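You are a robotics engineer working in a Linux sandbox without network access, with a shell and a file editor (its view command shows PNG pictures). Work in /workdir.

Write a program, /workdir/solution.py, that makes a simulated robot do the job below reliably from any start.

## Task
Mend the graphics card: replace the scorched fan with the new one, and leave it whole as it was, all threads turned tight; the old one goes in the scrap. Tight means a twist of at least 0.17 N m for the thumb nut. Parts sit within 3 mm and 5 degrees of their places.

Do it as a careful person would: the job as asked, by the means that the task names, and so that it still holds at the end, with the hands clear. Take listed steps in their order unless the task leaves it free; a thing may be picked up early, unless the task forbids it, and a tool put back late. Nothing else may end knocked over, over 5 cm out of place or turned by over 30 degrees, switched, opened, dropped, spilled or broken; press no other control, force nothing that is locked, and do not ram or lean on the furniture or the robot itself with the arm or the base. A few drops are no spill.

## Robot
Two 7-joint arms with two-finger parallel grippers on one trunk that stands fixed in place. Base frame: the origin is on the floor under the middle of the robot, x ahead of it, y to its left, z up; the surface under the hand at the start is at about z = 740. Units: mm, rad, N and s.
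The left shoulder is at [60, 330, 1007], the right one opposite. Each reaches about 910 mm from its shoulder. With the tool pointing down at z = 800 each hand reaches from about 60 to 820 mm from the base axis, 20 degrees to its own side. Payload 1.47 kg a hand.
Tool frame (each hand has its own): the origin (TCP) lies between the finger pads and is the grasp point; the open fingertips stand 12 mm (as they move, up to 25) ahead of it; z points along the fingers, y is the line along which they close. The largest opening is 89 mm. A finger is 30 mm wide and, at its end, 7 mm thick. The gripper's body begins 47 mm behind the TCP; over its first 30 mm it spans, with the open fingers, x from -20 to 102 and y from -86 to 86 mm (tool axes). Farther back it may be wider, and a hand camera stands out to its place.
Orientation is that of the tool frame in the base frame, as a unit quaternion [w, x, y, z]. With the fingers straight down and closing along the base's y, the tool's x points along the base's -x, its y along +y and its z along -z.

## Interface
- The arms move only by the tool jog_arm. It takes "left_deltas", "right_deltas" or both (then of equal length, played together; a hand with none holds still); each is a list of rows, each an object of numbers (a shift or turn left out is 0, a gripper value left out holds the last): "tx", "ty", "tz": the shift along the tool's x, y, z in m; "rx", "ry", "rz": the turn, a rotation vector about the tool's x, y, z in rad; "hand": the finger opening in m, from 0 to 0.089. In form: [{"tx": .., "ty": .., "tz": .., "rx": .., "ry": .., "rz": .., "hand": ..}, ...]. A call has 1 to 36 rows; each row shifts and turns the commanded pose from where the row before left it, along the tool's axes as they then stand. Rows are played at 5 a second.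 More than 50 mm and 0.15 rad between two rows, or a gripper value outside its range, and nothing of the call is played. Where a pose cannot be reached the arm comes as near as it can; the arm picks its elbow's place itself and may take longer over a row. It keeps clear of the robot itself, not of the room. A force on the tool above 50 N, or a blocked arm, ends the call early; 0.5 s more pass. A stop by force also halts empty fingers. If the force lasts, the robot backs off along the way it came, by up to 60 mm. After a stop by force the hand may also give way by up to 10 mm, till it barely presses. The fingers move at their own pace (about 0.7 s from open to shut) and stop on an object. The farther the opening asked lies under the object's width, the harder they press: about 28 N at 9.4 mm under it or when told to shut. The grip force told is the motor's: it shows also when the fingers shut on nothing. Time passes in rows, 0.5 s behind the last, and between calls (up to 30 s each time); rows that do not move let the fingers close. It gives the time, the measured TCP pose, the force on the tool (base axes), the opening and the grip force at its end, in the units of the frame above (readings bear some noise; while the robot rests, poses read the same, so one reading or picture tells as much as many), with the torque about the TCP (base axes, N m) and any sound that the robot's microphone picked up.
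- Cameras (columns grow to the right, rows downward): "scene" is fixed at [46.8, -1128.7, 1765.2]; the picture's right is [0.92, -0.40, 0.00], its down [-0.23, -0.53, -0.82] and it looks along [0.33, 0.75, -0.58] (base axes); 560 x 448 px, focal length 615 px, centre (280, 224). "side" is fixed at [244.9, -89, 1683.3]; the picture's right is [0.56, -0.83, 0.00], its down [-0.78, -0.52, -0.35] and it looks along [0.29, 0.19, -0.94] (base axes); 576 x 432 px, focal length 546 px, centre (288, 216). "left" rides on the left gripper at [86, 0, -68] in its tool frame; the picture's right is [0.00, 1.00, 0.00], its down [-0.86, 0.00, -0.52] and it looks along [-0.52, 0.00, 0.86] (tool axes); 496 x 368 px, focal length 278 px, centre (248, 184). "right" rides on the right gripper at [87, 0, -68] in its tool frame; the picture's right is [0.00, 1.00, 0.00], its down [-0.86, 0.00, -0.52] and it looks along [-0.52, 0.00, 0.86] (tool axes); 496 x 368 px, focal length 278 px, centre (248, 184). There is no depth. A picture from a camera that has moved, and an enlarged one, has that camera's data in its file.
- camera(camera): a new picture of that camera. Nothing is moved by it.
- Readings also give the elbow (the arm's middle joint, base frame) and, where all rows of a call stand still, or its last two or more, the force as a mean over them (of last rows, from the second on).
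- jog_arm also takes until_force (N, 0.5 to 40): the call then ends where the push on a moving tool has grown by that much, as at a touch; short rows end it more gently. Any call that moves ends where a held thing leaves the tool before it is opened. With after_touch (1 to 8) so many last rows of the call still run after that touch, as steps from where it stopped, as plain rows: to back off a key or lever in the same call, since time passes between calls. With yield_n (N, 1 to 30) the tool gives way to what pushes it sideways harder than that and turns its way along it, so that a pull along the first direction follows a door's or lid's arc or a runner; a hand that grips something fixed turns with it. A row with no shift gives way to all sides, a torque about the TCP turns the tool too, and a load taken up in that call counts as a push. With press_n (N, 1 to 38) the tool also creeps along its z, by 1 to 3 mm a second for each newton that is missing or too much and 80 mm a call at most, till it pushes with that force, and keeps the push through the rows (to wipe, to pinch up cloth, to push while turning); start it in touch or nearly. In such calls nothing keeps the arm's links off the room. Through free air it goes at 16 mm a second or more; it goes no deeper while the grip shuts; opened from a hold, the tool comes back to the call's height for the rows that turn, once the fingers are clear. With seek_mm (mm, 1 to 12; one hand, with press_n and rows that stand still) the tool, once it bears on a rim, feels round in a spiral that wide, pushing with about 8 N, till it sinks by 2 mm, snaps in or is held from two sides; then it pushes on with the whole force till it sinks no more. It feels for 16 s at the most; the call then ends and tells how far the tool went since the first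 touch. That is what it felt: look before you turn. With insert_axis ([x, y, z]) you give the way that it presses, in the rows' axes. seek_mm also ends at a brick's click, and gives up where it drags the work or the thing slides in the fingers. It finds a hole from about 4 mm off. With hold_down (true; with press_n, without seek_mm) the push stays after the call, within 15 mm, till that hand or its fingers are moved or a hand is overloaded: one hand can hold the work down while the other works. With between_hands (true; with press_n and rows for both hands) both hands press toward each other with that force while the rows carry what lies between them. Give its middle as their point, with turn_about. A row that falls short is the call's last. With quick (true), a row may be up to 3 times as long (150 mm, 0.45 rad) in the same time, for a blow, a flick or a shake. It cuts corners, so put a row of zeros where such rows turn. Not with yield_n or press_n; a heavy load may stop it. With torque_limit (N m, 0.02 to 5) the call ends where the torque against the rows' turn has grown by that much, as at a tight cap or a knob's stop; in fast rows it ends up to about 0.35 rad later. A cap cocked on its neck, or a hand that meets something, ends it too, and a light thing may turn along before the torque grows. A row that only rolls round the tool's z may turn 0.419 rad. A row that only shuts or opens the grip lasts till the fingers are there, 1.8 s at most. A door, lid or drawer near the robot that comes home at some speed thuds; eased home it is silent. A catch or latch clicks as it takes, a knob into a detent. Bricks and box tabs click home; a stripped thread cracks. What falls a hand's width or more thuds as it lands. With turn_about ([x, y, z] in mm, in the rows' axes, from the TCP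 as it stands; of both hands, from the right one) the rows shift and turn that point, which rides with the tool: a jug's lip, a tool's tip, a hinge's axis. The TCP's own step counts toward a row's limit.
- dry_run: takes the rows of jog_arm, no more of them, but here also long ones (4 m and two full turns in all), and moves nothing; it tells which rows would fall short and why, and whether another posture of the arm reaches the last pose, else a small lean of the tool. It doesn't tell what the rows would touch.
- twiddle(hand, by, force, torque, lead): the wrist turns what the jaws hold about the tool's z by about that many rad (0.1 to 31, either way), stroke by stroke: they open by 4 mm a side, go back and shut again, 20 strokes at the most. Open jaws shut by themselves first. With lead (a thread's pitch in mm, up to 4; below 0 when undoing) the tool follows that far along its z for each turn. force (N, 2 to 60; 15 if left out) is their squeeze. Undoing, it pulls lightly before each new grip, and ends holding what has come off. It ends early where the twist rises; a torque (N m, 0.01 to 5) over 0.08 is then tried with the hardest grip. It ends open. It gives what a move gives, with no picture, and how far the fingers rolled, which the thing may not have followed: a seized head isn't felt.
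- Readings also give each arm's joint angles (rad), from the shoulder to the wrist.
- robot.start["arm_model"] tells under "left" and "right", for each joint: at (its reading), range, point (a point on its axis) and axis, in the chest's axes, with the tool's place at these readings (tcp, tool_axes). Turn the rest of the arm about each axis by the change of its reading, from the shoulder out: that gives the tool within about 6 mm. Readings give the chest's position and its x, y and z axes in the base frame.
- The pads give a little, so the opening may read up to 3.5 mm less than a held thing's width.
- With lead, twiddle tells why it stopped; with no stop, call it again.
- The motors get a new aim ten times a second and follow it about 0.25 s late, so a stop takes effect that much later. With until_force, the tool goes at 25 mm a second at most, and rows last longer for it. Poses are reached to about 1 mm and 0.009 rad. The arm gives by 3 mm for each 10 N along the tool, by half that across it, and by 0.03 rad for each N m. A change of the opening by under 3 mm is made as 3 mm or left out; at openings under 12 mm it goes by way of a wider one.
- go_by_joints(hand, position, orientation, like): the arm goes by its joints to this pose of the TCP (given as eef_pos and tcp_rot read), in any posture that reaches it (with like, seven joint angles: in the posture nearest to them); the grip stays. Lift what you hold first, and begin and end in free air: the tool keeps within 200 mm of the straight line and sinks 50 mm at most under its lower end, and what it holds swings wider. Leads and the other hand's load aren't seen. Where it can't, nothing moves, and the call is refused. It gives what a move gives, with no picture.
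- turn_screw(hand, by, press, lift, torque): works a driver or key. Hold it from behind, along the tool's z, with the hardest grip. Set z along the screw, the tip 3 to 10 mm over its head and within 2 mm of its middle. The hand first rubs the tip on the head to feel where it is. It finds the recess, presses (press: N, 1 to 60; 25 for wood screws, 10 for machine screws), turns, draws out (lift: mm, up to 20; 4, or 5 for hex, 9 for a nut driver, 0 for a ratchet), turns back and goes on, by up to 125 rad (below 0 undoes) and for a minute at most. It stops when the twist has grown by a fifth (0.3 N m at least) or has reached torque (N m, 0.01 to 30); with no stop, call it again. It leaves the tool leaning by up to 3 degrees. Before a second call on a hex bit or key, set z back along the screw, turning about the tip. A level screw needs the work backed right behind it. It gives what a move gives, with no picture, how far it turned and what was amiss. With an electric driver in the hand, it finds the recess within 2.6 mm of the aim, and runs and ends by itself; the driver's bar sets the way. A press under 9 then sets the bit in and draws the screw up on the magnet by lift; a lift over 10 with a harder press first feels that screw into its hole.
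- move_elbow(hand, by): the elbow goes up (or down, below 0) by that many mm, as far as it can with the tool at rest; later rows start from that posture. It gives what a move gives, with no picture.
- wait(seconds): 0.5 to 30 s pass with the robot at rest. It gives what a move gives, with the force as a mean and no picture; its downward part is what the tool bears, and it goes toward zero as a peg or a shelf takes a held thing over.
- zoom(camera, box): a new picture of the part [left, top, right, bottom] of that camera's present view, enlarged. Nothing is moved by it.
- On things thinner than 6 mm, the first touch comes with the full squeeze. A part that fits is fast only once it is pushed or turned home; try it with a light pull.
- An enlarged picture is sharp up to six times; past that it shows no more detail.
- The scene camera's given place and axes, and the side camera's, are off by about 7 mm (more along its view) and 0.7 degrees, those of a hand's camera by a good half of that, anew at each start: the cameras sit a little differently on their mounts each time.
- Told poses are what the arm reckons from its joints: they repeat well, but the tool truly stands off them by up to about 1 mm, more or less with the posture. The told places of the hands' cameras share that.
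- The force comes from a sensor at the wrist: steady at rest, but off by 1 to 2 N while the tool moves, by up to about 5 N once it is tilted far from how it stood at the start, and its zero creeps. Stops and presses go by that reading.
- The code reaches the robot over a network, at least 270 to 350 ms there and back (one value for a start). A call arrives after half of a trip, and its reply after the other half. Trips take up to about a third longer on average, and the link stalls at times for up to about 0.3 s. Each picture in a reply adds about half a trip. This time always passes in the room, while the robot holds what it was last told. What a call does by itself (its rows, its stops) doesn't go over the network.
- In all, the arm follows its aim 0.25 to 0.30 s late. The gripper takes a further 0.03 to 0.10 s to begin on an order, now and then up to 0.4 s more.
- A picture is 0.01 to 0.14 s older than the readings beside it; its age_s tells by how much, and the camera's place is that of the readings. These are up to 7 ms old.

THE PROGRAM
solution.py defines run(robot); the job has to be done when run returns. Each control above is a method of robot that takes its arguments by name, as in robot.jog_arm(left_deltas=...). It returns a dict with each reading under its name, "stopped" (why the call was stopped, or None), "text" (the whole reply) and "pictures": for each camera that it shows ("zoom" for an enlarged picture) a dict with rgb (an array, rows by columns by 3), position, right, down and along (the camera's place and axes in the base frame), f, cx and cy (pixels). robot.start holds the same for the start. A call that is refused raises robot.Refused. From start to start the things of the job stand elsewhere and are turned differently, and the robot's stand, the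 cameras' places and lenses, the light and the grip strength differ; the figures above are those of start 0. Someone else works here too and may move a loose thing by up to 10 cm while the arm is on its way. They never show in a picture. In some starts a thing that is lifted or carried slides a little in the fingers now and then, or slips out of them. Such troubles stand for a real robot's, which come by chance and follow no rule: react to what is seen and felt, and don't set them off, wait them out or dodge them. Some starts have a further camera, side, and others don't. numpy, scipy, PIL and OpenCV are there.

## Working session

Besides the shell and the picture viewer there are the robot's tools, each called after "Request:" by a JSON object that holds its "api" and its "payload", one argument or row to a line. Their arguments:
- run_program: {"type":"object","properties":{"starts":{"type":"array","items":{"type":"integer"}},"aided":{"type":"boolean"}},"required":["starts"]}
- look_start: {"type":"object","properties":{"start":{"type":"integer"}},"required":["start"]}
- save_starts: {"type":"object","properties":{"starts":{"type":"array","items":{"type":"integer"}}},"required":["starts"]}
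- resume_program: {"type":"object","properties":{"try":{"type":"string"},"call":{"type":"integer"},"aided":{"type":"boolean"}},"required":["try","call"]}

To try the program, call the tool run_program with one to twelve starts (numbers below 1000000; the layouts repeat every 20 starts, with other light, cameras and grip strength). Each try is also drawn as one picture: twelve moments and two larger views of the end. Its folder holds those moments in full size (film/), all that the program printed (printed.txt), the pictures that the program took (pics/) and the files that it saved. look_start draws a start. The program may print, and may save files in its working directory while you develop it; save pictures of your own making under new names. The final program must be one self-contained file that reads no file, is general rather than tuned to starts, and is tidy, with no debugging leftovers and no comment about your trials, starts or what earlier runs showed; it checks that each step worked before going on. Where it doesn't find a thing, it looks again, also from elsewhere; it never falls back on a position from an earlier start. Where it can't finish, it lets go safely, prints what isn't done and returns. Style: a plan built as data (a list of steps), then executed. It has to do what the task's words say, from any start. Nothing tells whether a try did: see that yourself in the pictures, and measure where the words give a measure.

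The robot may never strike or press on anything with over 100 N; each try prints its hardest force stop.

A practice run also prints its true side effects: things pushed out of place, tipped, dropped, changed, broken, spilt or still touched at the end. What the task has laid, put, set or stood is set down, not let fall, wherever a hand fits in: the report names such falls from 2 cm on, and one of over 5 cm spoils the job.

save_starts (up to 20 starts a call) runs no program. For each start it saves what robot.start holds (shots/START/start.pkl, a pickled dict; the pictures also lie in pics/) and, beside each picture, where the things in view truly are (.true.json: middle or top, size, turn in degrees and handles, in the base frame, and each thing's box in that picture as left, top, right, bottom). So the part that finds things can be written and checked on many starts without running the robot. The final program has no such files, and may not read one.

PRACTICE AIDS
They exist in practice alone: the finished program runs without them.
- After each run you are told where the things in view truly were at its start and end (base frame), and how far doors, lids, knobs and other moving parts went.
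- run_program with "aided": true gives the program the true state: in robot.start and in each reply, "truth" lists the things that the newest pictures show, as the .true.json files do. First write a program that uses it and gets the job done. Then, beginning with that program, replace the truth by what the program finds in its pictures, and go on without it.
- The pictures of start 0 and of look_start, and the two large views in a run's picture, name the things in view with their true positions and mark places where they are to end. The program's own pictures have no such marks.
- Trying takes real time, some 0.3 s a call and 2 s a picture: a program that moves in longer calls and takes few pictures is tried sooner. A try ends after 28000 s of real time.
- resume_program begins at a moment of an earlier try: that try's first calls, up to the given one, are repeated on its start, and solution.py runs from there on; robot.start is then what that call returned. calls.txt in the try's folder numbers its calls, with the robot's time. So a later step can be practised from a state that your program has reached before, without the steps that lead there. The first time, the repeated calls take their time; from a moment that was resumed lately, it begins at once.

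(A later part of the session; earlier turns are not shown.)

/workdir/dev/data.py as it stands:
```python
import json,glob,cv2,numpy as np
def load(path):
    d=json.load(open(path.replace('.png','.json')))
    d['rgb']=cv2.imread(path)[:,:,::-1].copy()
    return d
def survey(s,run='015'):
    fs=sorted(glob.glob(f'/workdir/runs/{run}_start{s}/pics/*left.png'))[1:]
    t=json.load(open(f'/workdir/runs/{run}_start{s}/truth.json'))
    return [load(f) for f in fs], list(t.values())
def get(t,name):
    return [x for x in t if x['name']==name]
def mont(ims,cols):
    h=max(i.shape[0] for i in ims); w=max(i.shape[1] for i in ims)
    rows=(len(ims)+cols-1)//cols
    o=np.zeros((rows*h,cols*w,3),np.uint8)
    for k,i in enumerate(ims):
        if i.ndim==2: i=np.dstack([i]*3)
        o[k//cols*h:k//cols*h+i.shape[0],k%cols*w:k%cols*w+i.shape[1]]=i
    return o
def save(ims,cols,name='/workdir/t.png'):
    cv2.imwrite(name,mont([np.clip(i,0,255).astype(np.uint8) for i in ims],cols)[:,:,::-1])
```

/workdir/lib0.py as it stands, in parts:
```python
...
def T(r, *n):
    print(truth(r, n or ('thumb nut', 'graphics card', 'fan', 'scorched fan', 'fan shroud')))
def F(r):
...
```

View /workdir/t.png

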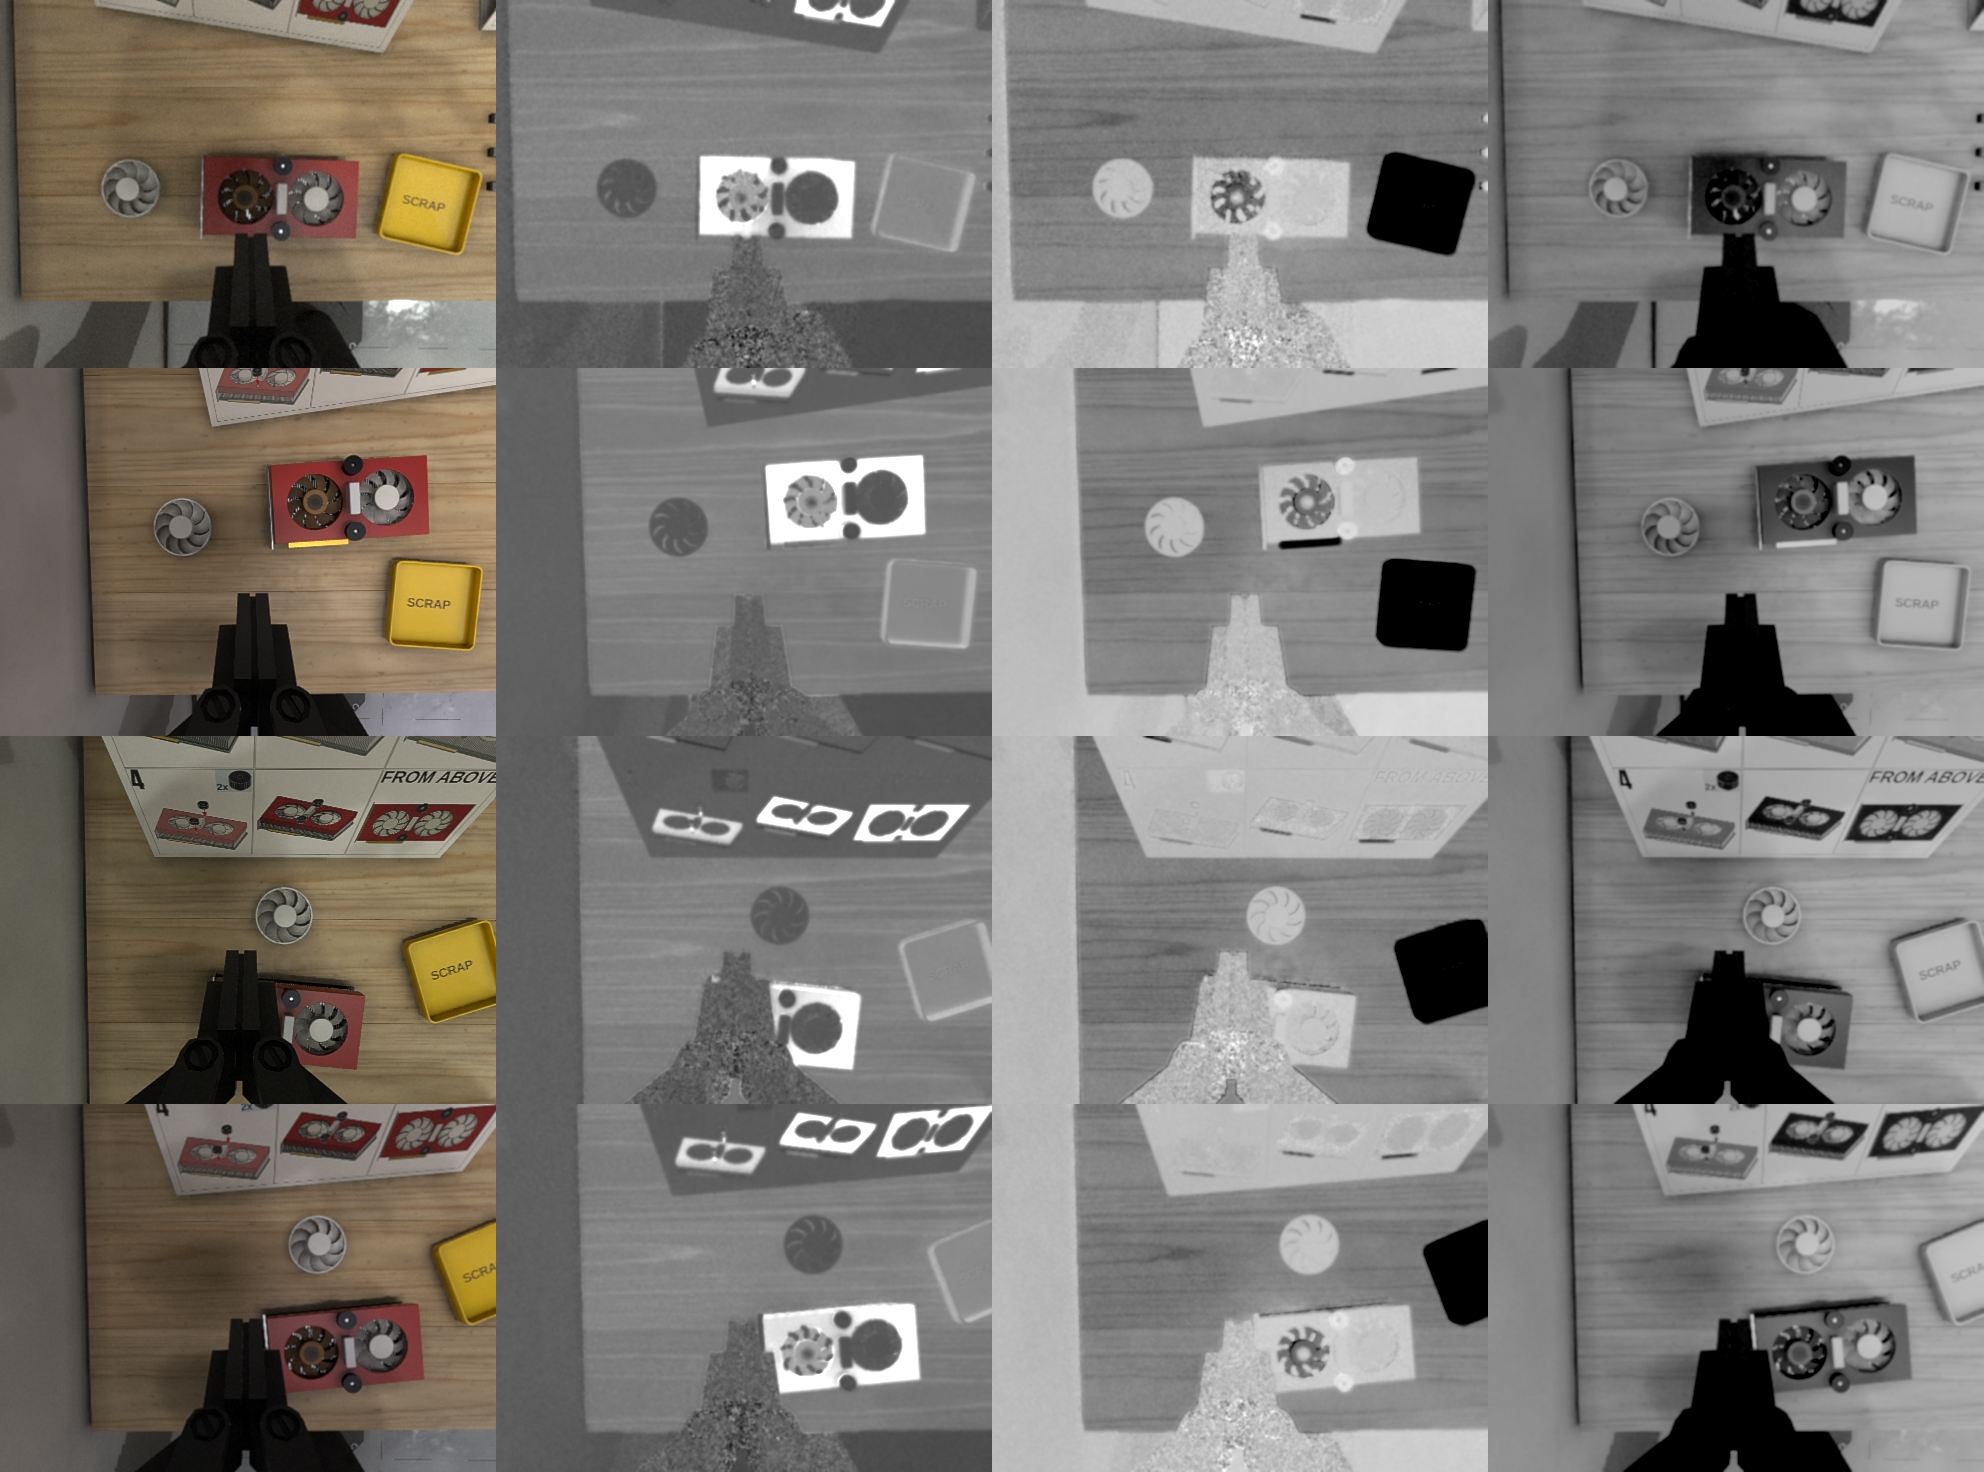

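```bash
cd /workdir/dev && cat > p1_head.py <<'E'
"""Mends the graphics card: the scorched fan goes in the scrap, the new one takes its place.

The left arm does the work and sees with its hand camera. Lengths are in mm, angles in rad,
and poses are 4 x 4 matrices in the base frame. A part's origin is the middle of its underside.
"""
import math
from collections import namedtuple

import cv2
import numpy as np
from scipy.optimize import least_squares
from scipy.spatial.transform import Rotation


class Setback(Exception):
    """A step did not work; another attempt may."""


# ---------------------------------------------------------------- poses

def moved(x=0.0, y=0.0, z=0.0, turn=(0.0, 0.0, 0.0)):
    pose = np.eye(4)
    pose[:3, :3] = Rotation.from_rotvec(turn).as_matrix()
    pose[:3, 3] = x, y, z
    return pose


def level(x, y, z, yaw=0.0):
    return moved(x, y, z, (0.0, 0.0, yaw))


def shifted(pose, shift):
    return moved(*shift) @ pose


def raised(pose, by):
    return shifted(pose, (0.0, 0.0, by))


def apply(pose, points):
    return np.asarray(points, float) @ pose[:3, :3].T + pose[:3, 3]


def between(a, b):
    """The shift and the rotation vector from pose a to pose b, in a's axes."""
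    step = np.linalg.inv(a) @ b
    return step[:3, 3], Rotation.from_matrix(step[:3, :3]).as_rotvec()


def apart(a, b):
    return float(np.linalg.norm(a[:2, 3] - b[:2, 3]))


def yaw_of(pose):
    return math.atan2(pose[1, 0], pose[0, 0])


def tilt_of(pose):
    return math.acos(min(1.0, abs(pose[2, 2])))


def wrapped(angle, period=math.tau):
    return (angle + period / 2) % period - period / 2


def pointing(x, y, z, heading=0.0, pitch=0.0):
    """A tool pose with the fingers down and the camera toward heading; pitch tips the fingers that way."""
    return level(x, y, z, heading) @ moved(turn=(math.pi, 0.0, 0.0)) @ moved(turn=(0.0, pitch, 0.0))


E
cat > p2_shapes.py <<'E'
# ---------------------------------------------------------------- what the parts look like

# Weights on a picture whose colours are scaled so that bare wood is neutral.
RED, GREY, YELLOW = np.array([1.0, -1.0, 0.0]), np.array([-1.0, 0.0, 1.0]), np.array([0.0, 1.0, -1.0])
BRIGHT = np.array([0.4, 0.4, 0.2])
COPPER = np.array([1.0, 0.0, -1.0])

# An edge point is seen where its face is turned AWAY from the camera, TOWARD it, or ALWAYS.
AWAY, TOWARD, ALWAYS = 1, -1, 0
Edges = namedtuple('Edges', 'points normals colours sides')


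def edges(points, normals, colour, side):
    """Edge points with outward normals; the colour is stronger inside than outside."""
    return Edges(points, normals, np.tile(colour, (len(points), 1)), np.full(len(points), side))


def joined(*shapes):
    return Edges(*(np.concatenate(column) for column in zip(*shapes)))


def placed(shape, pose):
    return shape._replace(points=apply(pose, shape.points), normals=shape.normals @ pose[:3, :3].T)


def circle(radius, z, colour, side, count=60, hole=False):
    angles = np.arange(count) * math.tau / count
    out = np.c_[np.cos(angles), np.sin(angles), np.zeros(count)]
    return edges(radius * out + (0.0, 0.0, z), -out if hole else out, colour, side)


def opposite_lines(length, offset, z, colour, side, yaw=0.0):
    along = np.arange(-length / 2, length / 2 + 1, 5.0)
    points = np.c_[along, np.full(len(along), offset), np.full(len(along), z)]
    line = edges(points, np.tile([0.0, 1.0, 0.0], (len(along), 1)), colour, side)
    return joined(placed(line, level(0, 0, 0, yaw)), placed(line, level(0, 0, 0, yaw + math.pi)))


E
cat > p3_view.py <<'E'
# ---------------------------------------------------------------- pictures

MOUNT_SCALE = 200.0     # turns in a fit are counted as mm at this distance


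def correction(values):
    return moved(*values[:3], turn=values[3:] / MOUNT_SCALE)


def box_corners(xs, ys, zs):
    return np.array([(x, y, z) for x in xs for y in ys for z in zs], float)


def wood_colour(rgb):
    """The commonest warm tint in a picture of the table, with its brightness."""
    smooth = cv2.GaussianBlur(rgb, (0, 0), 1.5).reshape(-1, 3) + 1.0
    red, blue = np.log(smooth[:, 0] / smooth[:, 1]), np.log(smooth[:, 2] / smooth[:, 1])
    warm = (red > 0.02) & (red < 0.45) & (blue < -0.12) & (blue > -0.7) & (smooth[:, 1] > 30)
    if warm.mean() < 0.05:
        raise Setback('the table is not in view')
    return np.median(smooth[warm, 1]) * np.exp([np.median(red[warm]), 0.0, np.median(blue[warm])])


class View:
    """A picture from the hand camera, in colours relative to the wood."""

    def __init__(self, picture, tool, opening, wood, mount):
        self.rgb = np.asarray(picture['rgb'], np.float32) / wood.astype(np.float32)
        self.told = np.eye(4)
        self.told[:3] = np.array([picture[key] for key in ('right', 'down', 'along', 'position')]).T
        self.f = picture['f']
        self.centre = np.array([picture['cx'], picture['cy']]) - 0.5
        self.tool, self.mount = tool, mount
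        self.clear = np.ones(self.rgb.shape[:2], np.uint8)
        self.hide_fingers(opening / 2, 0.7 if mount.any() else 7.0)

    def camera(self, mount=None):
        return self.told @ correction(self.mount if mount is None else mount)

    def project(self, points, mount=None):
        camera = self.camera(mount)
        seen = (points - camera[:3, 3]) @ camera[:3, :3]
        return self.centre + self.f * seen[..., :2] / np.maximum(seen[..., 2:], 1.0)

    def hide(self, points):
        """Marks what lies behind the hull of these points as not seen."""
        outline = cv2.convexHull(np.round(self.project(points)).astype(np.int32))
        cv2.fillConvexPoly(self.clear, outline, 0)

    def hide_fingers(self, half, margin):
        inner, edge = half - margin, 15 + margin
        solids = (box_corners((-edge, edge), (inner, half + 7.5 + margin), (-20, 24.5 + margin)),
                  box_corners((-edge, edge), (inner, half + 14 + margin), (-25, 7 + margin)),
                  np.vstack([box_corners((-edge, edge + 5), (inner, half + 15 + margin), (margin - 14,)),
                             box_corners((-edge, edge + 5), (0, 0.5 * half + 42 + margin), (-42,))]))
        for solid in solids:
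            for side in (1, -1):
                self.hide(apply(self.tool, solid * (1, side, 1)))

    def sample(self, image, pixels, how=cv2.INTER_LINEAR):
        pixels = pixels.astype(np.float32)
        return cv2.remap(image, pixels[..., 0], pixels[..., 1], how)

    def search(self, shape, reach, mount=None):
        """Looks across each edge point, up to reach mm, for the step in colour that it should make.

        Gives which points could be seen, which showed a step, the pixels of the steps, and
        the normals there, scaled to turn pixels into mm.
        """
        camera = self.camera(mount)
        rays = shape.points - camera[:3, 3]
        scale = self.f / np.maximum(rays @ camera[:3, 2], 1.0)
        facing = (shape.normals * rays).sum(1) / np.linalg.norm(rays, axis=1)
        pixels = self.project(shape.points, mount)
        normals = self.project(shape.points + 0.1 * shape.normals, mount) - pixels
        normals /= np.linalg.norm(normals, axis=1, keepdims=True) + 1e-9
        pace = max(0.5, float(np.median(scale)) / 8)
        count = math.ceil(reach * min(float(np.median(scale)), 20.0) / pace) + 3
        steps = pace * np.arange(-count, count + 1)
        across = pixels[:, None] + steps[None, :, None] * normals[:, None]
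        along = 2 * pace * normals[:, None, ::-1] * (1, -1)
        strip = sum(self.sample(self.rgb, across + k * along, cv2.INTER_CUBIC) for k in (-1, 0, 1)) / 3
        profile = (strip * shape.colours[:, None]).sum(2)
        slope = (profile[:, :-4] + profile[:, 1:-3] - profile[:, 3:-1] - profile[:, 4:]) / 2
        best = np.clip(slope.argmax(1), 1, slope.shape[1] - 2)
        before, peak, after = (slope[np.arange(len(best)), best + k] for k in (-1, 0, 1))
        bend = np.minimum(before - 2 * peak + after, -1e-6)
        offsets = steps[best + 2] + pace * np.clip((before - after) / (2 * bend), -1, 1)
        seen = (shape.sides == ALWAYS) | (facing * shape.sides > 0.02)
        seen &= self.sample(self.clear, across, cv2.INTER_NEAREST).all(1)
        return seen, seen & (peak > 0.05), pixels + offsets[:, None] * normals, normals / scale[:, None]


Fit = namedtuple('Fit', 'pose support count mount')
ON_A_PLANE = (20, 20, 0.01, 0.01, 0.01, 40)     # how far a fit may shift and turn a pose
ROUND_ON_A_PLANE = (20, 20, 0.01, 0.01, 0.01, 0.01)


def fit(shape, views, pose, freedom, reach=6.0, mount_freedom=None):
    """Moves a shape till its edges lie on those in the views; with mount_freedom the camera moves too.

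    Support is the least share, among the views, of visible edge points that found their edge.
    """
    calibrating = mount_freedom is not None
    spread = np.array(tuple(freedom) + (tuple(mount_freedom) if calibrating else ()), float)

    def unpack(values):
        change = correction(values[:6] * spread[:6])
        result = pose.copy()
        result[:3, :3] = change[:3, :3] @ pose[:3, :3]
        result[:3, 3] += change[:3, 3]
        return result, values[6:] * spread[6:] if calibrating else None

    def misses(values, found):
        current, mount = unpack(values)
        points = apply(current, shape.points)
        return [((view.project(points[hit], mount) - pixels[hit]) * normals[hit]).sum(1)
                for view, (_, hit, pixels, normals) in zip(views, found)]

    values = np.zeros(len(spread))
    for span in [reach / 2 ** k for k in range(4) if reach / 2 ** k > 1.5] + [1.5, 1.2]:
        current, mount = unpack(values)
        found = [view.search(placed(shape, current), span, mount) for view in views]
        values = least_squares(lambda v: np.concatenate(misses(v, found) + [0.3 * v]), values,
                               loss='cauchy', f_scale=span / 6, x_scale=1 / spread, max_nfev=25).x
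    current, mount = unpack(values)
    found = [view.search(placed(shape, current), 2.5, mount) for view in views]
    good = [int((abs(miss) < 0.7).sum()) for miss in misses(values, found)]
    support = min(count / max(1, seen.sum()) for count, (seen, *_) in zip(good, found))
    return Fit(current, support, sum(good), mount)


E
cat > dv.py <<'E'
from data import *
exec(''.join(open('/workdir/dev/'+f).read() for f in ('p1_head.py','p2_shapes.py','p3_view.py')))
np.set_printoptions(precision=2,suppress=True,linewidth=200)
def camT(p):
    T=np.eye(4); T[:3]=np.array([p[k] for k in('right','down','along','position')]).T; return T
NOM=np.eye(4); NOM[:3]=np.array([[0,1,0],[-.857,0,-.515],[-.515,0,.857],[86,0,-68]]).T
def mkview(p,wood,mount=np.zeros(6),opening=0):
    return View(p,camT(p)@np.linalg.inv(NOM),opening,wood,mount)
def draw(v,shape,pose,sc=2,reach=2.5,box=None):
    im=cv2.resize(v.rgb*np.float32([140,120,90]),None,fx=sc,fy=sc,interpolation=cv2.INTER_CUBIC)
    m=cv2.resize(v.clear,None,fx=sc,fy=sc,interpolation=cv2.INTER_NEAREST)
    im[m==0]+=np.float32([0,0,40])
    s=placed(shape,pose); seen,hit,px,n=v.search(s,reach)
    for p,q,a,h in zip(v.project(s.points),px,seen,hit):
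        if a: cv2.circle(im,tuple(np.int32(np.round((p+.5)*sc-.5))),1,(0,255,0),-1)
        if h: cv2.circle(im,tuple(np.int32(np.round((q+.5)*sc-.5))),1,(255,0,255),-1)
    if box:
        c=(v.project(pose[:3,3][None])[0]*sc).astype(int)
        im=np.pad(im,((box,box),(box,box),(0,0)))
        c=np.clip(c,0,[im.shape[1]-2*box,im.shape[0]-2*box])
        im=im[c[1]:c[1]+2*box,c[0]:c[0]+2*box]
    return im
SH=joined(opposite_lines(195,51.8,20,RED,AWAY),opposite_lines(95,102.8,20,RED,AWAY,math.pi/2),
          *[placed(circle(36.85,20,RED,AWAY,hole=True),moved(x)) for x in(-47,47)])
E
cat > c2.py <<'E'
from dv import *
import time
sets=[(0,1,2,3,4,5,6),(1,2,3,4),(3,4,5,6),(0,1,2,3),(1,2,4)]
for s in (20,21,22,23,24,25,27,28,29):
    pics,tr=survey(s); wood=wood_colour(pics[0]['rgb'].astype(np.float32))
    t=get(tr[-1],'fan shroud')[0]; P=level(*t['centre'][:2],766,math.radians(t['yaw']))
    out=[];ref=None
    for st in sets:
        t0=time.time()
        f=fit(SH,[mkview(pics[3+i],wood) for i in st],P,ON_A_PLANE,12,(5,5,8,3,3,3))
        # where a point seen at the nut's hover would be put, in the tool frame
        T=NOM@correction(f.mount); pt=np.array([35,0,75.])
        if ref is None: ref=np.linalg.inv(T); out.append(f'{f.mount} {f.support:.2f}')
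        else: out.append(f'{apply(T@ref,pt)-pt} {f.support:.2f}')
    print(s,' '.join(out),round(time.time()-t0,1))
    if s in(20,23): ims=globals().get('ims',[])+[draw(mkview(pics[5],wood,m),SH,f.pose,1) for m in(np.zeros(6),f.mount)]
save(ims,2)
E
python3 c2.py
```

```text
20 [ 2.77  3.27  0.37  0.43 -0.08 -0.28] 0.78 [ 0.18 -0.01 -0.03] 0.78 [0.08 0.07 0.  ] 0.80 [0.27 0.08 0.  ] 0.78 [ 0.02 -0.02 -0.05] 0.78 0.1
21 [-1.82 -3.86  6.88  1.    1.4  -0.91] 0.73 [ 0.09 -0.02 -0.01] 0.74 [-0.07  0.09  0.16] 0.73 [0.14 0.07 0.03] 0.74 [ 0.37 -0.09 -0.25] 0.74 0.1
22 [-1.71 -3.26  3.95 -1.16 -0.33  1.2 ] 0.77 [0.22 0.04 0.  ] 0.77 [ 0.   -0.13 -0.03] 0.78 [ 0.23  0.05 -0.02] 0.77 [0.32 0.03 0.05] 0.77 0.1
23 [ 1.48 -0.1  -8.9   1.42  2.04 -0.56] 0.78 [ 0.04  0.03 -0.05] 0.80 [ 0.1  -0.17 -0.02] 0.80 [ 0.06  0.01 -0.07] 0.80 [-0.24  0.02  0.08] 0.80 0.1
24 [-4.1  -1.49 -8.78 -0.66 -0.22 -1.87] 0.73 [0.25 0.07 0.08] 0.79 [-0.05 -0.1   0.04] 0.72 [ 0.33  0.21 -0.04] 0.79 [ 0.07 -0.06  0.3 ] 0.80 0.1
25 [-4.36  1.26  0.54 -0.24 -0.24 -1.09] 0.78 [ 0.15 -0.01  0.03] 0.78 [ 0.02  0.   -0.  ] 0.79 [0.17 0.04 0.02] 0.78 [ 0.11 -0.08 -0.02] 0.78 0.1
27 [-3.34 -0.81  1.85 -0.41  1.93 -3.78] 0.76 [-0.2   0.09 -0.02] 0.77 [ 0.01 -0.16 -0.06] 0.76 [-0.21  0.08 -0.04] 0.77 [-0.08 -0.04  0.14] 0.78 0.1
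28 [-4.17  5.26 -0.99  1.07 -0.27 -0.16] 0.80 [-0.17  0.11  0.06] 0.82 [ 0.05 -0.36  0.07] 0.80 [-0.16  0.15 -0.03] 0.80 [-0.16  0.15  0.13] 0.80 0.1
29 [ 1.19  2.98  2.77  1.   -0.41  0.61] 0.78 [-0.04 -0.01  0.02] 0.79 [-0.1   0.02 -0.03] 0.76 [ 0.   -0.02  0.03] 0.79 [ 0.15 -0.01  0.02] 0.78 0.1
```

View /workdir/t.png

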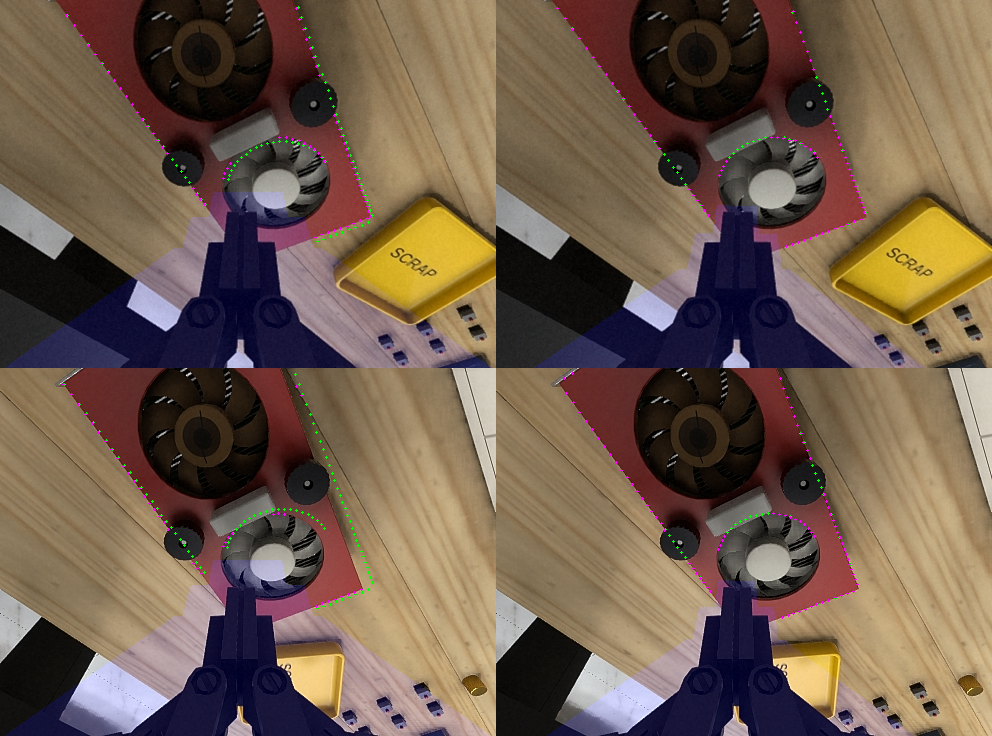

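```bash
cd /workdir/dev && sed -i 's/0.5 \* half + 42 + margin/0.5 * half + 28 + margin/' p3_view.py && cat > c3.py <<'E'
from dv import *
L=lambda r,n: load(f'/workdir/runs/{r}_start0/pics/{n:03d}_left.png')
wood=wood_colour(L('007',199)['rgb'].astype(np.float32))
f=fit(SH,[mkview(L('007',n),wood,opening=30) for n in(193,203,213,239,245)],level(507.5,136.5,766,math.radians(-100)),ON_A_PLANE,12,(5,5,8,3,3,3))
print(f.mount,f.support,f.pose[:3,3],math.degrees(yaw_of(f.pose)))
M=f.mount; card=f.pose
def circ(views,c,r,z,col,side,reach=3,fz=5):
    x=np.array([c[0],c[1],z,r])
    for it in range(5):
        sh=lambda x: placed(circle(x[3],0,col,side,120),moved(*x[:3]))
        F=[v.search(sh(x),reach if it<2 else 1.2) for v in views]
        res=lambda y: np.concatenate([((v.project(sh(y).points[h])-p[h])*n[h]).sum(1) for v,(s,h,p,n) in zip(views,F)]+[[(y[2]-z)/fz]])
        x=least_squares(res,x,loss='cauchy',f_scale=.2).x
    r=res(x); print(x,'good',(abs(r)<.4).sum(),'of',sum(s.sum() for s,*_ in F)); return x
V=[mkview(L('007',n),wood,M,40) for n in(261,263,265,267)]
g=apply(card,[47,0,0]); print(g)
print('hub'); a=circ(V,g,16.5,789,BRIGHT,ALWAYS); circ(V,g,16.5,789,BRIGHT,AWAY);circ(V,g,16.5,789,BRIGHT,TOWARD)
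print('rim'); b=circ(V,g,42,779,BRIGHT,AWAY); circ(V,g,42,779,BRIGHT,ALWAYS)
V2=[mkview(L('009',n),wood,M,44) for n in(286,288,291,293)]
g2=apply(card,[-47,0,0]); print(g2)
print('stub'); c=circ(V2,g2,11.5,777,COPPER,AWAY); circ(V2,g2,11.5,777,COPPER,ALWAYS); circ(V2,g2,12,770,COPPER,TOWARD)
V3=[mkview(L('009',n),wood,M,44) for n in(295,298)]
print('table fan'); d=circ(V3,[545,372],42,750,GREY,AWAY); circ(V3,[545,372],42,741,GREY,TOWARD); circ(V3,[545,372],16.5,761,BRIGHT,ALWAYS)
ims=[draw(v,joined(circle(a[3],a[2],BRIGHT,ALWAYS),circle(b[3],b[2],BRIGHT,AWAY)),moved(a[0],a[1]),3,box=240) for v in V[:0]]
ims+=[draw(v,joined(circle(a[3],a[2]-768,BRIGHT,ALWAYS),circle(b[3],b[2]-768,BRIGHT,AWAY)),moved(a[0],a[1],768),3,box=240) for v in V[:3]]
ims+=[draw(v,circle(c[3],0,COPPER,AWAY),moved(*c[:3]),8,box=240) for v in V2[1:]]
ims+=[draw(v,circle(d[3],0,GREY,AWAY),moved(*d[:3]),2,box=240) for v in V3]
save(ims,4)
E
python3 c3.py
```

```text
[-0.07  2.14  2.05  0.68  0.45 -0.25] 0.8505747126436781 [506.94 138.06 766.  ] -99.07458954181584
[499.53  91.65 766.  ]
hub
[498.66  92.14 788.27  16.26] good 406 of 463
[498.69  92.14 788.2   16.29] good 206 of 244
[498.46  92.01 788.67  16.58] good 182 of 206
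rim
[498.48  92.17 777.25  42.42] good 147 of 291
[498.73  92.42 777.46  42.41] good 302 of 464
[514.35 184.47 766.  ]
stub
[513.53 185.08 775.76  11.33] good 153 of 242
[513.67 185.03 774.8   11.76] good 257 of 468
[513.83 184.97 774.75  11.79] good 124 of 209
table fan
[544.87 372.33 749.47  42.41] good 127 of 126
[543.59 372.5  747.81  43.26] good 75 of 75
[545.21 372.09 760.73  16.5 ] good 148 of 240
```

View /workdir/t.png

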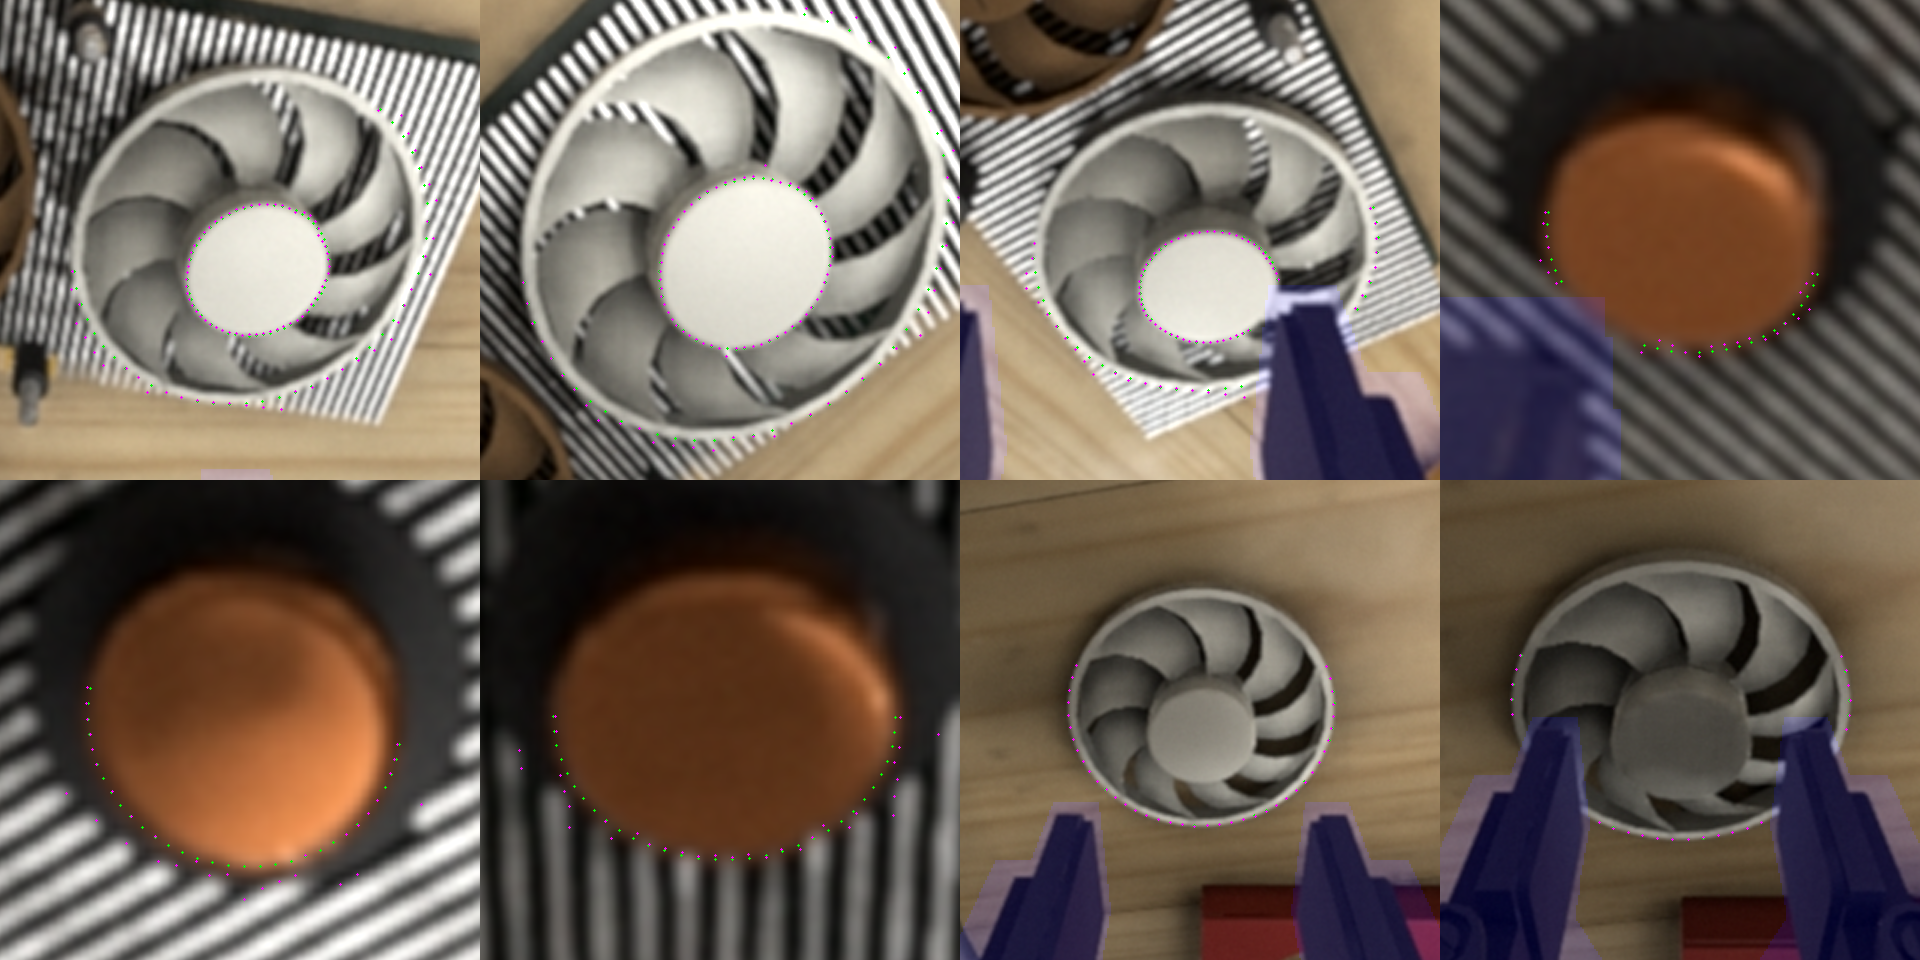

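```bash
cd /workdir/dev && python3 - <<'E'
s=open('p2_shapes.py').read()
a=s.index('# Weights on'); b=s.index('# An edge point')
s=s[:a]+'''# Weights on a picture whose colours are scaled so that bare wood is neutral.
RED = np.array([0.9, -1.3, 0.4])
PALE = np.array([0.0, 0.2, 0.6])
DARK = np.array([-0.8, -0.2, 0.0])
NOT_YELLOW = np.array([0.0, -0.8, 0.4])

'''+s[b:]
s+='''def disc(radius, middle=0.0):
    return lambda u, v: np.hypot(u - middle, v) < radius


def oblong(length, width):
    return lambda u, v: (abs(u) < length / 2) & (abs(v) < width / 2)


def without(region, *others):
    return lambda u, v: region(u, v) & ~np.any([other(u, v) for other in others], axis=0)


FAN_AT, STUD_AT = 47.0, 42.0        # from the card's middle, along it and across it
FAN_SEAT, SHROUD_SEAT, NUT_SEAT, THREAD_TOP, STUD_TOP = 28.0, 26.0, 46.0, 50.6, 59.0
CARD_TOP, TRAY_FLOOR = 62.0, 4.0

SHROUD_EDGES = joined(opposite_lines(195, 51.8, 20, RED, AWAY),
                      opposite_lines(95, 102.8, 20, RED, AWAY, math.pi / 2),
                      *(placed(circle(36.85, 20, RED, AWAY, hole=True), moved(x)) for x in (-FAN_AT, FAN_AT)))
NUT_EDGES = circle(12.05, 16, DARK, AWAY)
FAN_EDGES = joined(circle(42.4, 9.5, PALE, ALWAYS, 90), circle(16.4, 20.5, PALE, ALWAYS))
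STUB_EDGES = circle(11.4, 35.7, RED, AWAY, 120)

# Seen from above, each region (surface, 1 or -1, outline) does or does not show that surface.
Look = namedtuple('Look', 'height symmetry regions')
SHROUD_LOOK = Look(20, math.pi, [
    ('red', 1, without(oblong(200, 98), disc(40, -FAN_AT), disc(40, FAN_AT), oblong(28, 110))),
    ('red', -1, disc(30, -FAN_AT)), ('red', -1, disc(30, FAN_AT)),
    ('red', -1, without(oblong(246, 144), oblong(222, 120)))])
BARE_CARD_LOOK = Look(26, math.pi, [
    ('wood', -1, oblong(194, 92)), ('grey', 1, oblong(194, 92)),
    ('wood', 1, without(oblong(250, 150), oblong(216, 116)))])
TRAY_LOOK = Look(16, math.pi / 2, [
    ('yellow', 1, without(oblong(122, 122), disc(52))), ('yellow', -1, without(oblong(150, 150), oblong(130, 130)))])
NEW_FAN_LOOK = Look(10, 0, [('grey', 1, disc(41)), ('wood', 1, without(disc(54), disc(45)))])
OLD_FAN_LOOK = Look(10, 0, [('brown', 1, disc(41)), ('brown', -1, without(disc(54), disc(45)))])
NUT_LOOK = Look(14, 0, [('black', 1, disc(11)), ('black', -1, without(disc(24), disc(17)))])

# tips: how far above its underside the fingertips hold it; width: what the grip then reads.
Kind = namedtuple('Kind', 'look edges tips opening width')
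NUT = Kind(NUT_LOOK, NUT_EDGES, 5.5, 32, (20, 25.5))
SHROUD = Kind(SHROUD_LOOK, SHROUD_EDGES, 23.5, 32, (9.5, 15))
NEW_FAN = Kind(NEW_FAN_LOOK, FAN_EDGES, 11.7, 44, (29.5, 35.5))
OLD_FAN = Kind(OLD_FAN_LOOK, circle(42.4, 9.5, NOT_YELLOW, AWAY), 11.7, 44, (29.5, 35.5))


'''
open('p2_shapes.py','w').write(s)
E
cat > p4_map.py <<'E'
# ---------------------------------------------------------------- the table from above

CELL = 2.0
GRID = np.dstack(np.meshgrid(np.arange(200.0, 1000.0, CELL), np.arange(-380.0, 700.0, CELL), indexing='ij'))


def surfaces(view):
    smooth = cv2.GaussianBlur(view.rgb, (0, 0), 1.0) + 0.03
    light = smooth[..., 1]
    red, blue = np.log(smooth[..., 0] / light), np.log(smooth[..., 2] / light)
    return {'wood': (abs(red) < 0.075) & (blue > -0.2) & (blue < 0.12) & (light > 0.25),
            'red': (red > 0.33) & (blue > -0.1),
            'yellow': (blue < -0.4) & (red < 0.33) & (light > 0.45),
            'grey': (blue > 0.12) & (red < 0.05) & (light > 0.3),
            'black': (smooth[..., 0] < 0.48) & (blue > 0.03) & (red < 0.2),
            'brown': (red > 0.06) & (red < 0.45) & (blue < 0.1) & (light < 0.7)}


def from_above(views, z):
    """For each surface, a layer per view of the plane at z: 1 where it shows, -1 where not, 0 where unseen."""
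    layers = {}
    points = np.dstack([GRID, np.full(GRID.shape[:2], z)])
    for view in views:
        pixels = view.project(points)
        for name, shows in surfaces(view).items():
            signed = (2 * shows.astype(np.float32) - 1) * view.clear
            layers.setdefault(name, []).append(view.sample(signed, pixels))
    return {name: np.array(layer) for name, layer in layers.items()}


def stencil(region, yaw, reach):
    offsets = np.arange(-reach, reach + 1) * CELL
    x, y = np.meshgrid(offsets, offsets, indexing='ij')
    return region(x * math.cos(yaw) + y * math.sin(yaw), y * math.cos(yaw) - x * math.sin(yaw))


def cells_of(region, pose):
    local = (GRID - pose[:2, 3]) @ level(0, 0, 0, yaw_of(pose))[:2, :2]
    return region(local[..., 0], local[..., 1])


def match(look, views, z, bias=0.0, yaw_near=0.0):
    """The likeliest pose of a part that stands on the plane at z, and its score from -1 to 1."""
    layers = from_above(views, z + look.height)
    shown = {name: layers[name].sum(0) / np.maximum(1, abs(layers[name]).sum(0)) for name, *_ in look.regions}
    best = (-np.inf, None, None)
    for yaw in np.arange(0, look.symmetry, 0.07) if look.symmetry else [0.0]:
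        kernels = {}
        for name, sign, region in look.regions:
            inside = stencil(region, yaw, 75).astype(np.float32)
            kernels[name] = kernels.get(name, 0) + sign * inside / inside.sum() / len(look.regions)
        score = sum(cv2.filter2D(shown[name], -1, kernel, borderType=cv2.BORDER_CONSTANT)
                    for name, kernel in kernels.items())
        merit = cv2.GaussianBlur(score, (0, 0), 1.0) + bias
        cell = np.unravel_index(merit.argmax(), merit.shape)
        if merit[cell] > best[0]:
            turn = yaw_near + (wrapped(yaw - yaw_near, look.symmetry) if look.symmetry else 0.0)
            best = merit[cell], level(*GRID[cell], z, turn), float(score[cell])
    return best[1:]


def distance_to(cells):
    return cv2.distanceTransform((~cells).astype(np.uint8), cv2.DIST_L2, 5) * CELL


def bare_wood(views, z):
    wood = (from_above(views, z)['wood'].max(0) > 0.3).astype(np.uint8)
    wood = cv2.morphologyEx(wood, cv2.MORPH_OPEN, np.ones((3, 3), np.uint8))
    return cv2.morphologyEx(wood, cv2.MORPH_CLOSE, np.ones((4, 4), np.uint8)).astype(bool)


class Room:
    """The tall things round the work: the wall at the table's left edge, and the leaflets that lean away."""
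    HAND = np.vstack([box_corners((-20, 20), (-86, 86), (-47,)), box_corners((102,), (-35, 35), (-47,))])
    LEAN = 0.45

    def __init__(self, wood, table):
        self.table = table
        _, labels, stats, _ = cv2.connectedComponentsWithStats(wood.astype(np.uint8))
        top = GRID[labels == 1 + stats[1:, cv2.CC_STAT_AREA].argmax()]
        self.front, self.wall = np.percentile(top[:, 0], 0.5), np.percentile(top[:, 1], 99.7)
        wide = (distance_to(wood) > 75) & (GRID[..., 0] > self.front + 140)
        tall = distance_to(wide) <= 75
        self.gap = distance_to(tall) - distance_to(~tall)

    def clearance(self, tool):
        corners = apply(tool, self.HAND)
        cells = np.clip(((corners[:, :2] - GRID[0, 0]) / CELL).astype(int), 0, np.array(self.gap.shape) - 1)
        behind = self.gap[cells[:, 0], cells[:, 1]] + self.LEAN * (corners[:, 2] - self.table)
        return float(min(behind.min(), self.wall - corners[:, 1].max()))


E
cat > o2.py <<'E'
from dv import *
import time
exec(open('p4_map.py').read())
ims=[]
for s in range(20,30):
    pics,tr=survey(s); wood=wood_colour(pics[0]['rgb'].astype(np.float32))
    V=[mkview(p,wood) for p in pics[:2]]
    t0=time.time(); out=[]
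    T=tr[0]+tr[1]
    for look,z,name in((SHROUD_LOOK,766,'fan shroud'),(NEW_FAN_LOOK,740,'fan'),(TRAY_LOOK,740,'scrap'),(OLD_FAN_LOOK,768,'scorched fan'),(NUT_LOOK,786,'thumb nut')):
        p,sc=match(look,V,z)
        e=min((np.linalg.norm(p[:2,3]-t.get('centre',t.get('top'))[:2]),wrapped(math.degrees(yaw_of(p))-t['yaw'],90) if look.symmetry else 0) for t in get(T,name))
        out.append(f'{name} {sc:.2f} {e[0]:.0f} {e[1]:.0f}')
    w=bare_wood(V,740); R=Room(w,740)
    print(s,' | '.join(out),round(R.front),round(R.wall),round(time.time()-t0,1))
    im=np.dstack([w*200,w*200,(R.gap<0)*255]).astype(np.float32)
    ims.append(im[::-1,::-1][::3,::3].repeat(2,0).repeat(2,1))
save(ims,5)
E
python3 o2.py
```

```text
20 fan shroud 0.98 4 0 | fan 0.91 4 0 | scrap 0.92 6 -2 | scorched fan 0.64 4 0 | thumb nut 0.81 4 0 304 496 1.2
21 fan shroud 0.98 6 -1 | fan 0.96 7 0 | scrap 0.93 6 -1 | scorched fan 0.65 10 0 | thumb nut 0.96 9 0 390 600 1.3
22 fan shroud 0.99 2 -1 | fan 0.93 0 0 | scrap 0.92 3 2 | scorched fan 0.58 3 0 | thumb nut 0.89 3 0 352 494 1.2
23 fan shroud 0.98 10 0 | fan 0.90 7 0 | scrap 0.90 12 0 | scorched fan 0.55 4 0 | thumb nut 0.74 9 0 448 494 1.4
24 fan shroud 0.93 8 0 | fan 0.91 10 0 | scrap 0.90 2 -2 | scorched fan 0.50 10 0 | thumb nut 0.67 426 0 354 484 1.4
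25 fan shroud 0.98 4 -1 | fan 0.91 5 0 | scrap 0.97 2 -1 | scorched fan 0.58 4 0 | thumb nut 0.86 5 0 450 488 1.5
26 fan shroud 0.77 9 3 | fan 0.94 4 0 | scrap 0.90 4 -2 | scorched fan 0.68 8 0 | thumb nut 0.91 5 0 282 496 1.7
27 fan shroud 1.00 3 -1 | fan 0.89 4 0 | scrap 0.96 3 0 | scorched fan 0.58 1 0 | thumb nut 0.89 1 0 398 542 1.6
28 fan shroud 1.00 6 2 | fan 0.98 4 0 | scrap 0.92 5 -2 | scorched fan 0.60 9 0 | thumb nut 0.87 6 0 404 486 1.4
29 fan shroud 0.97 2 1 | fan 0.99 2 0 | scrap 0.93 3 2 | scorched fan 0.66 7 0 | thumb nut 0.64 147 0 350 496 1.5
```

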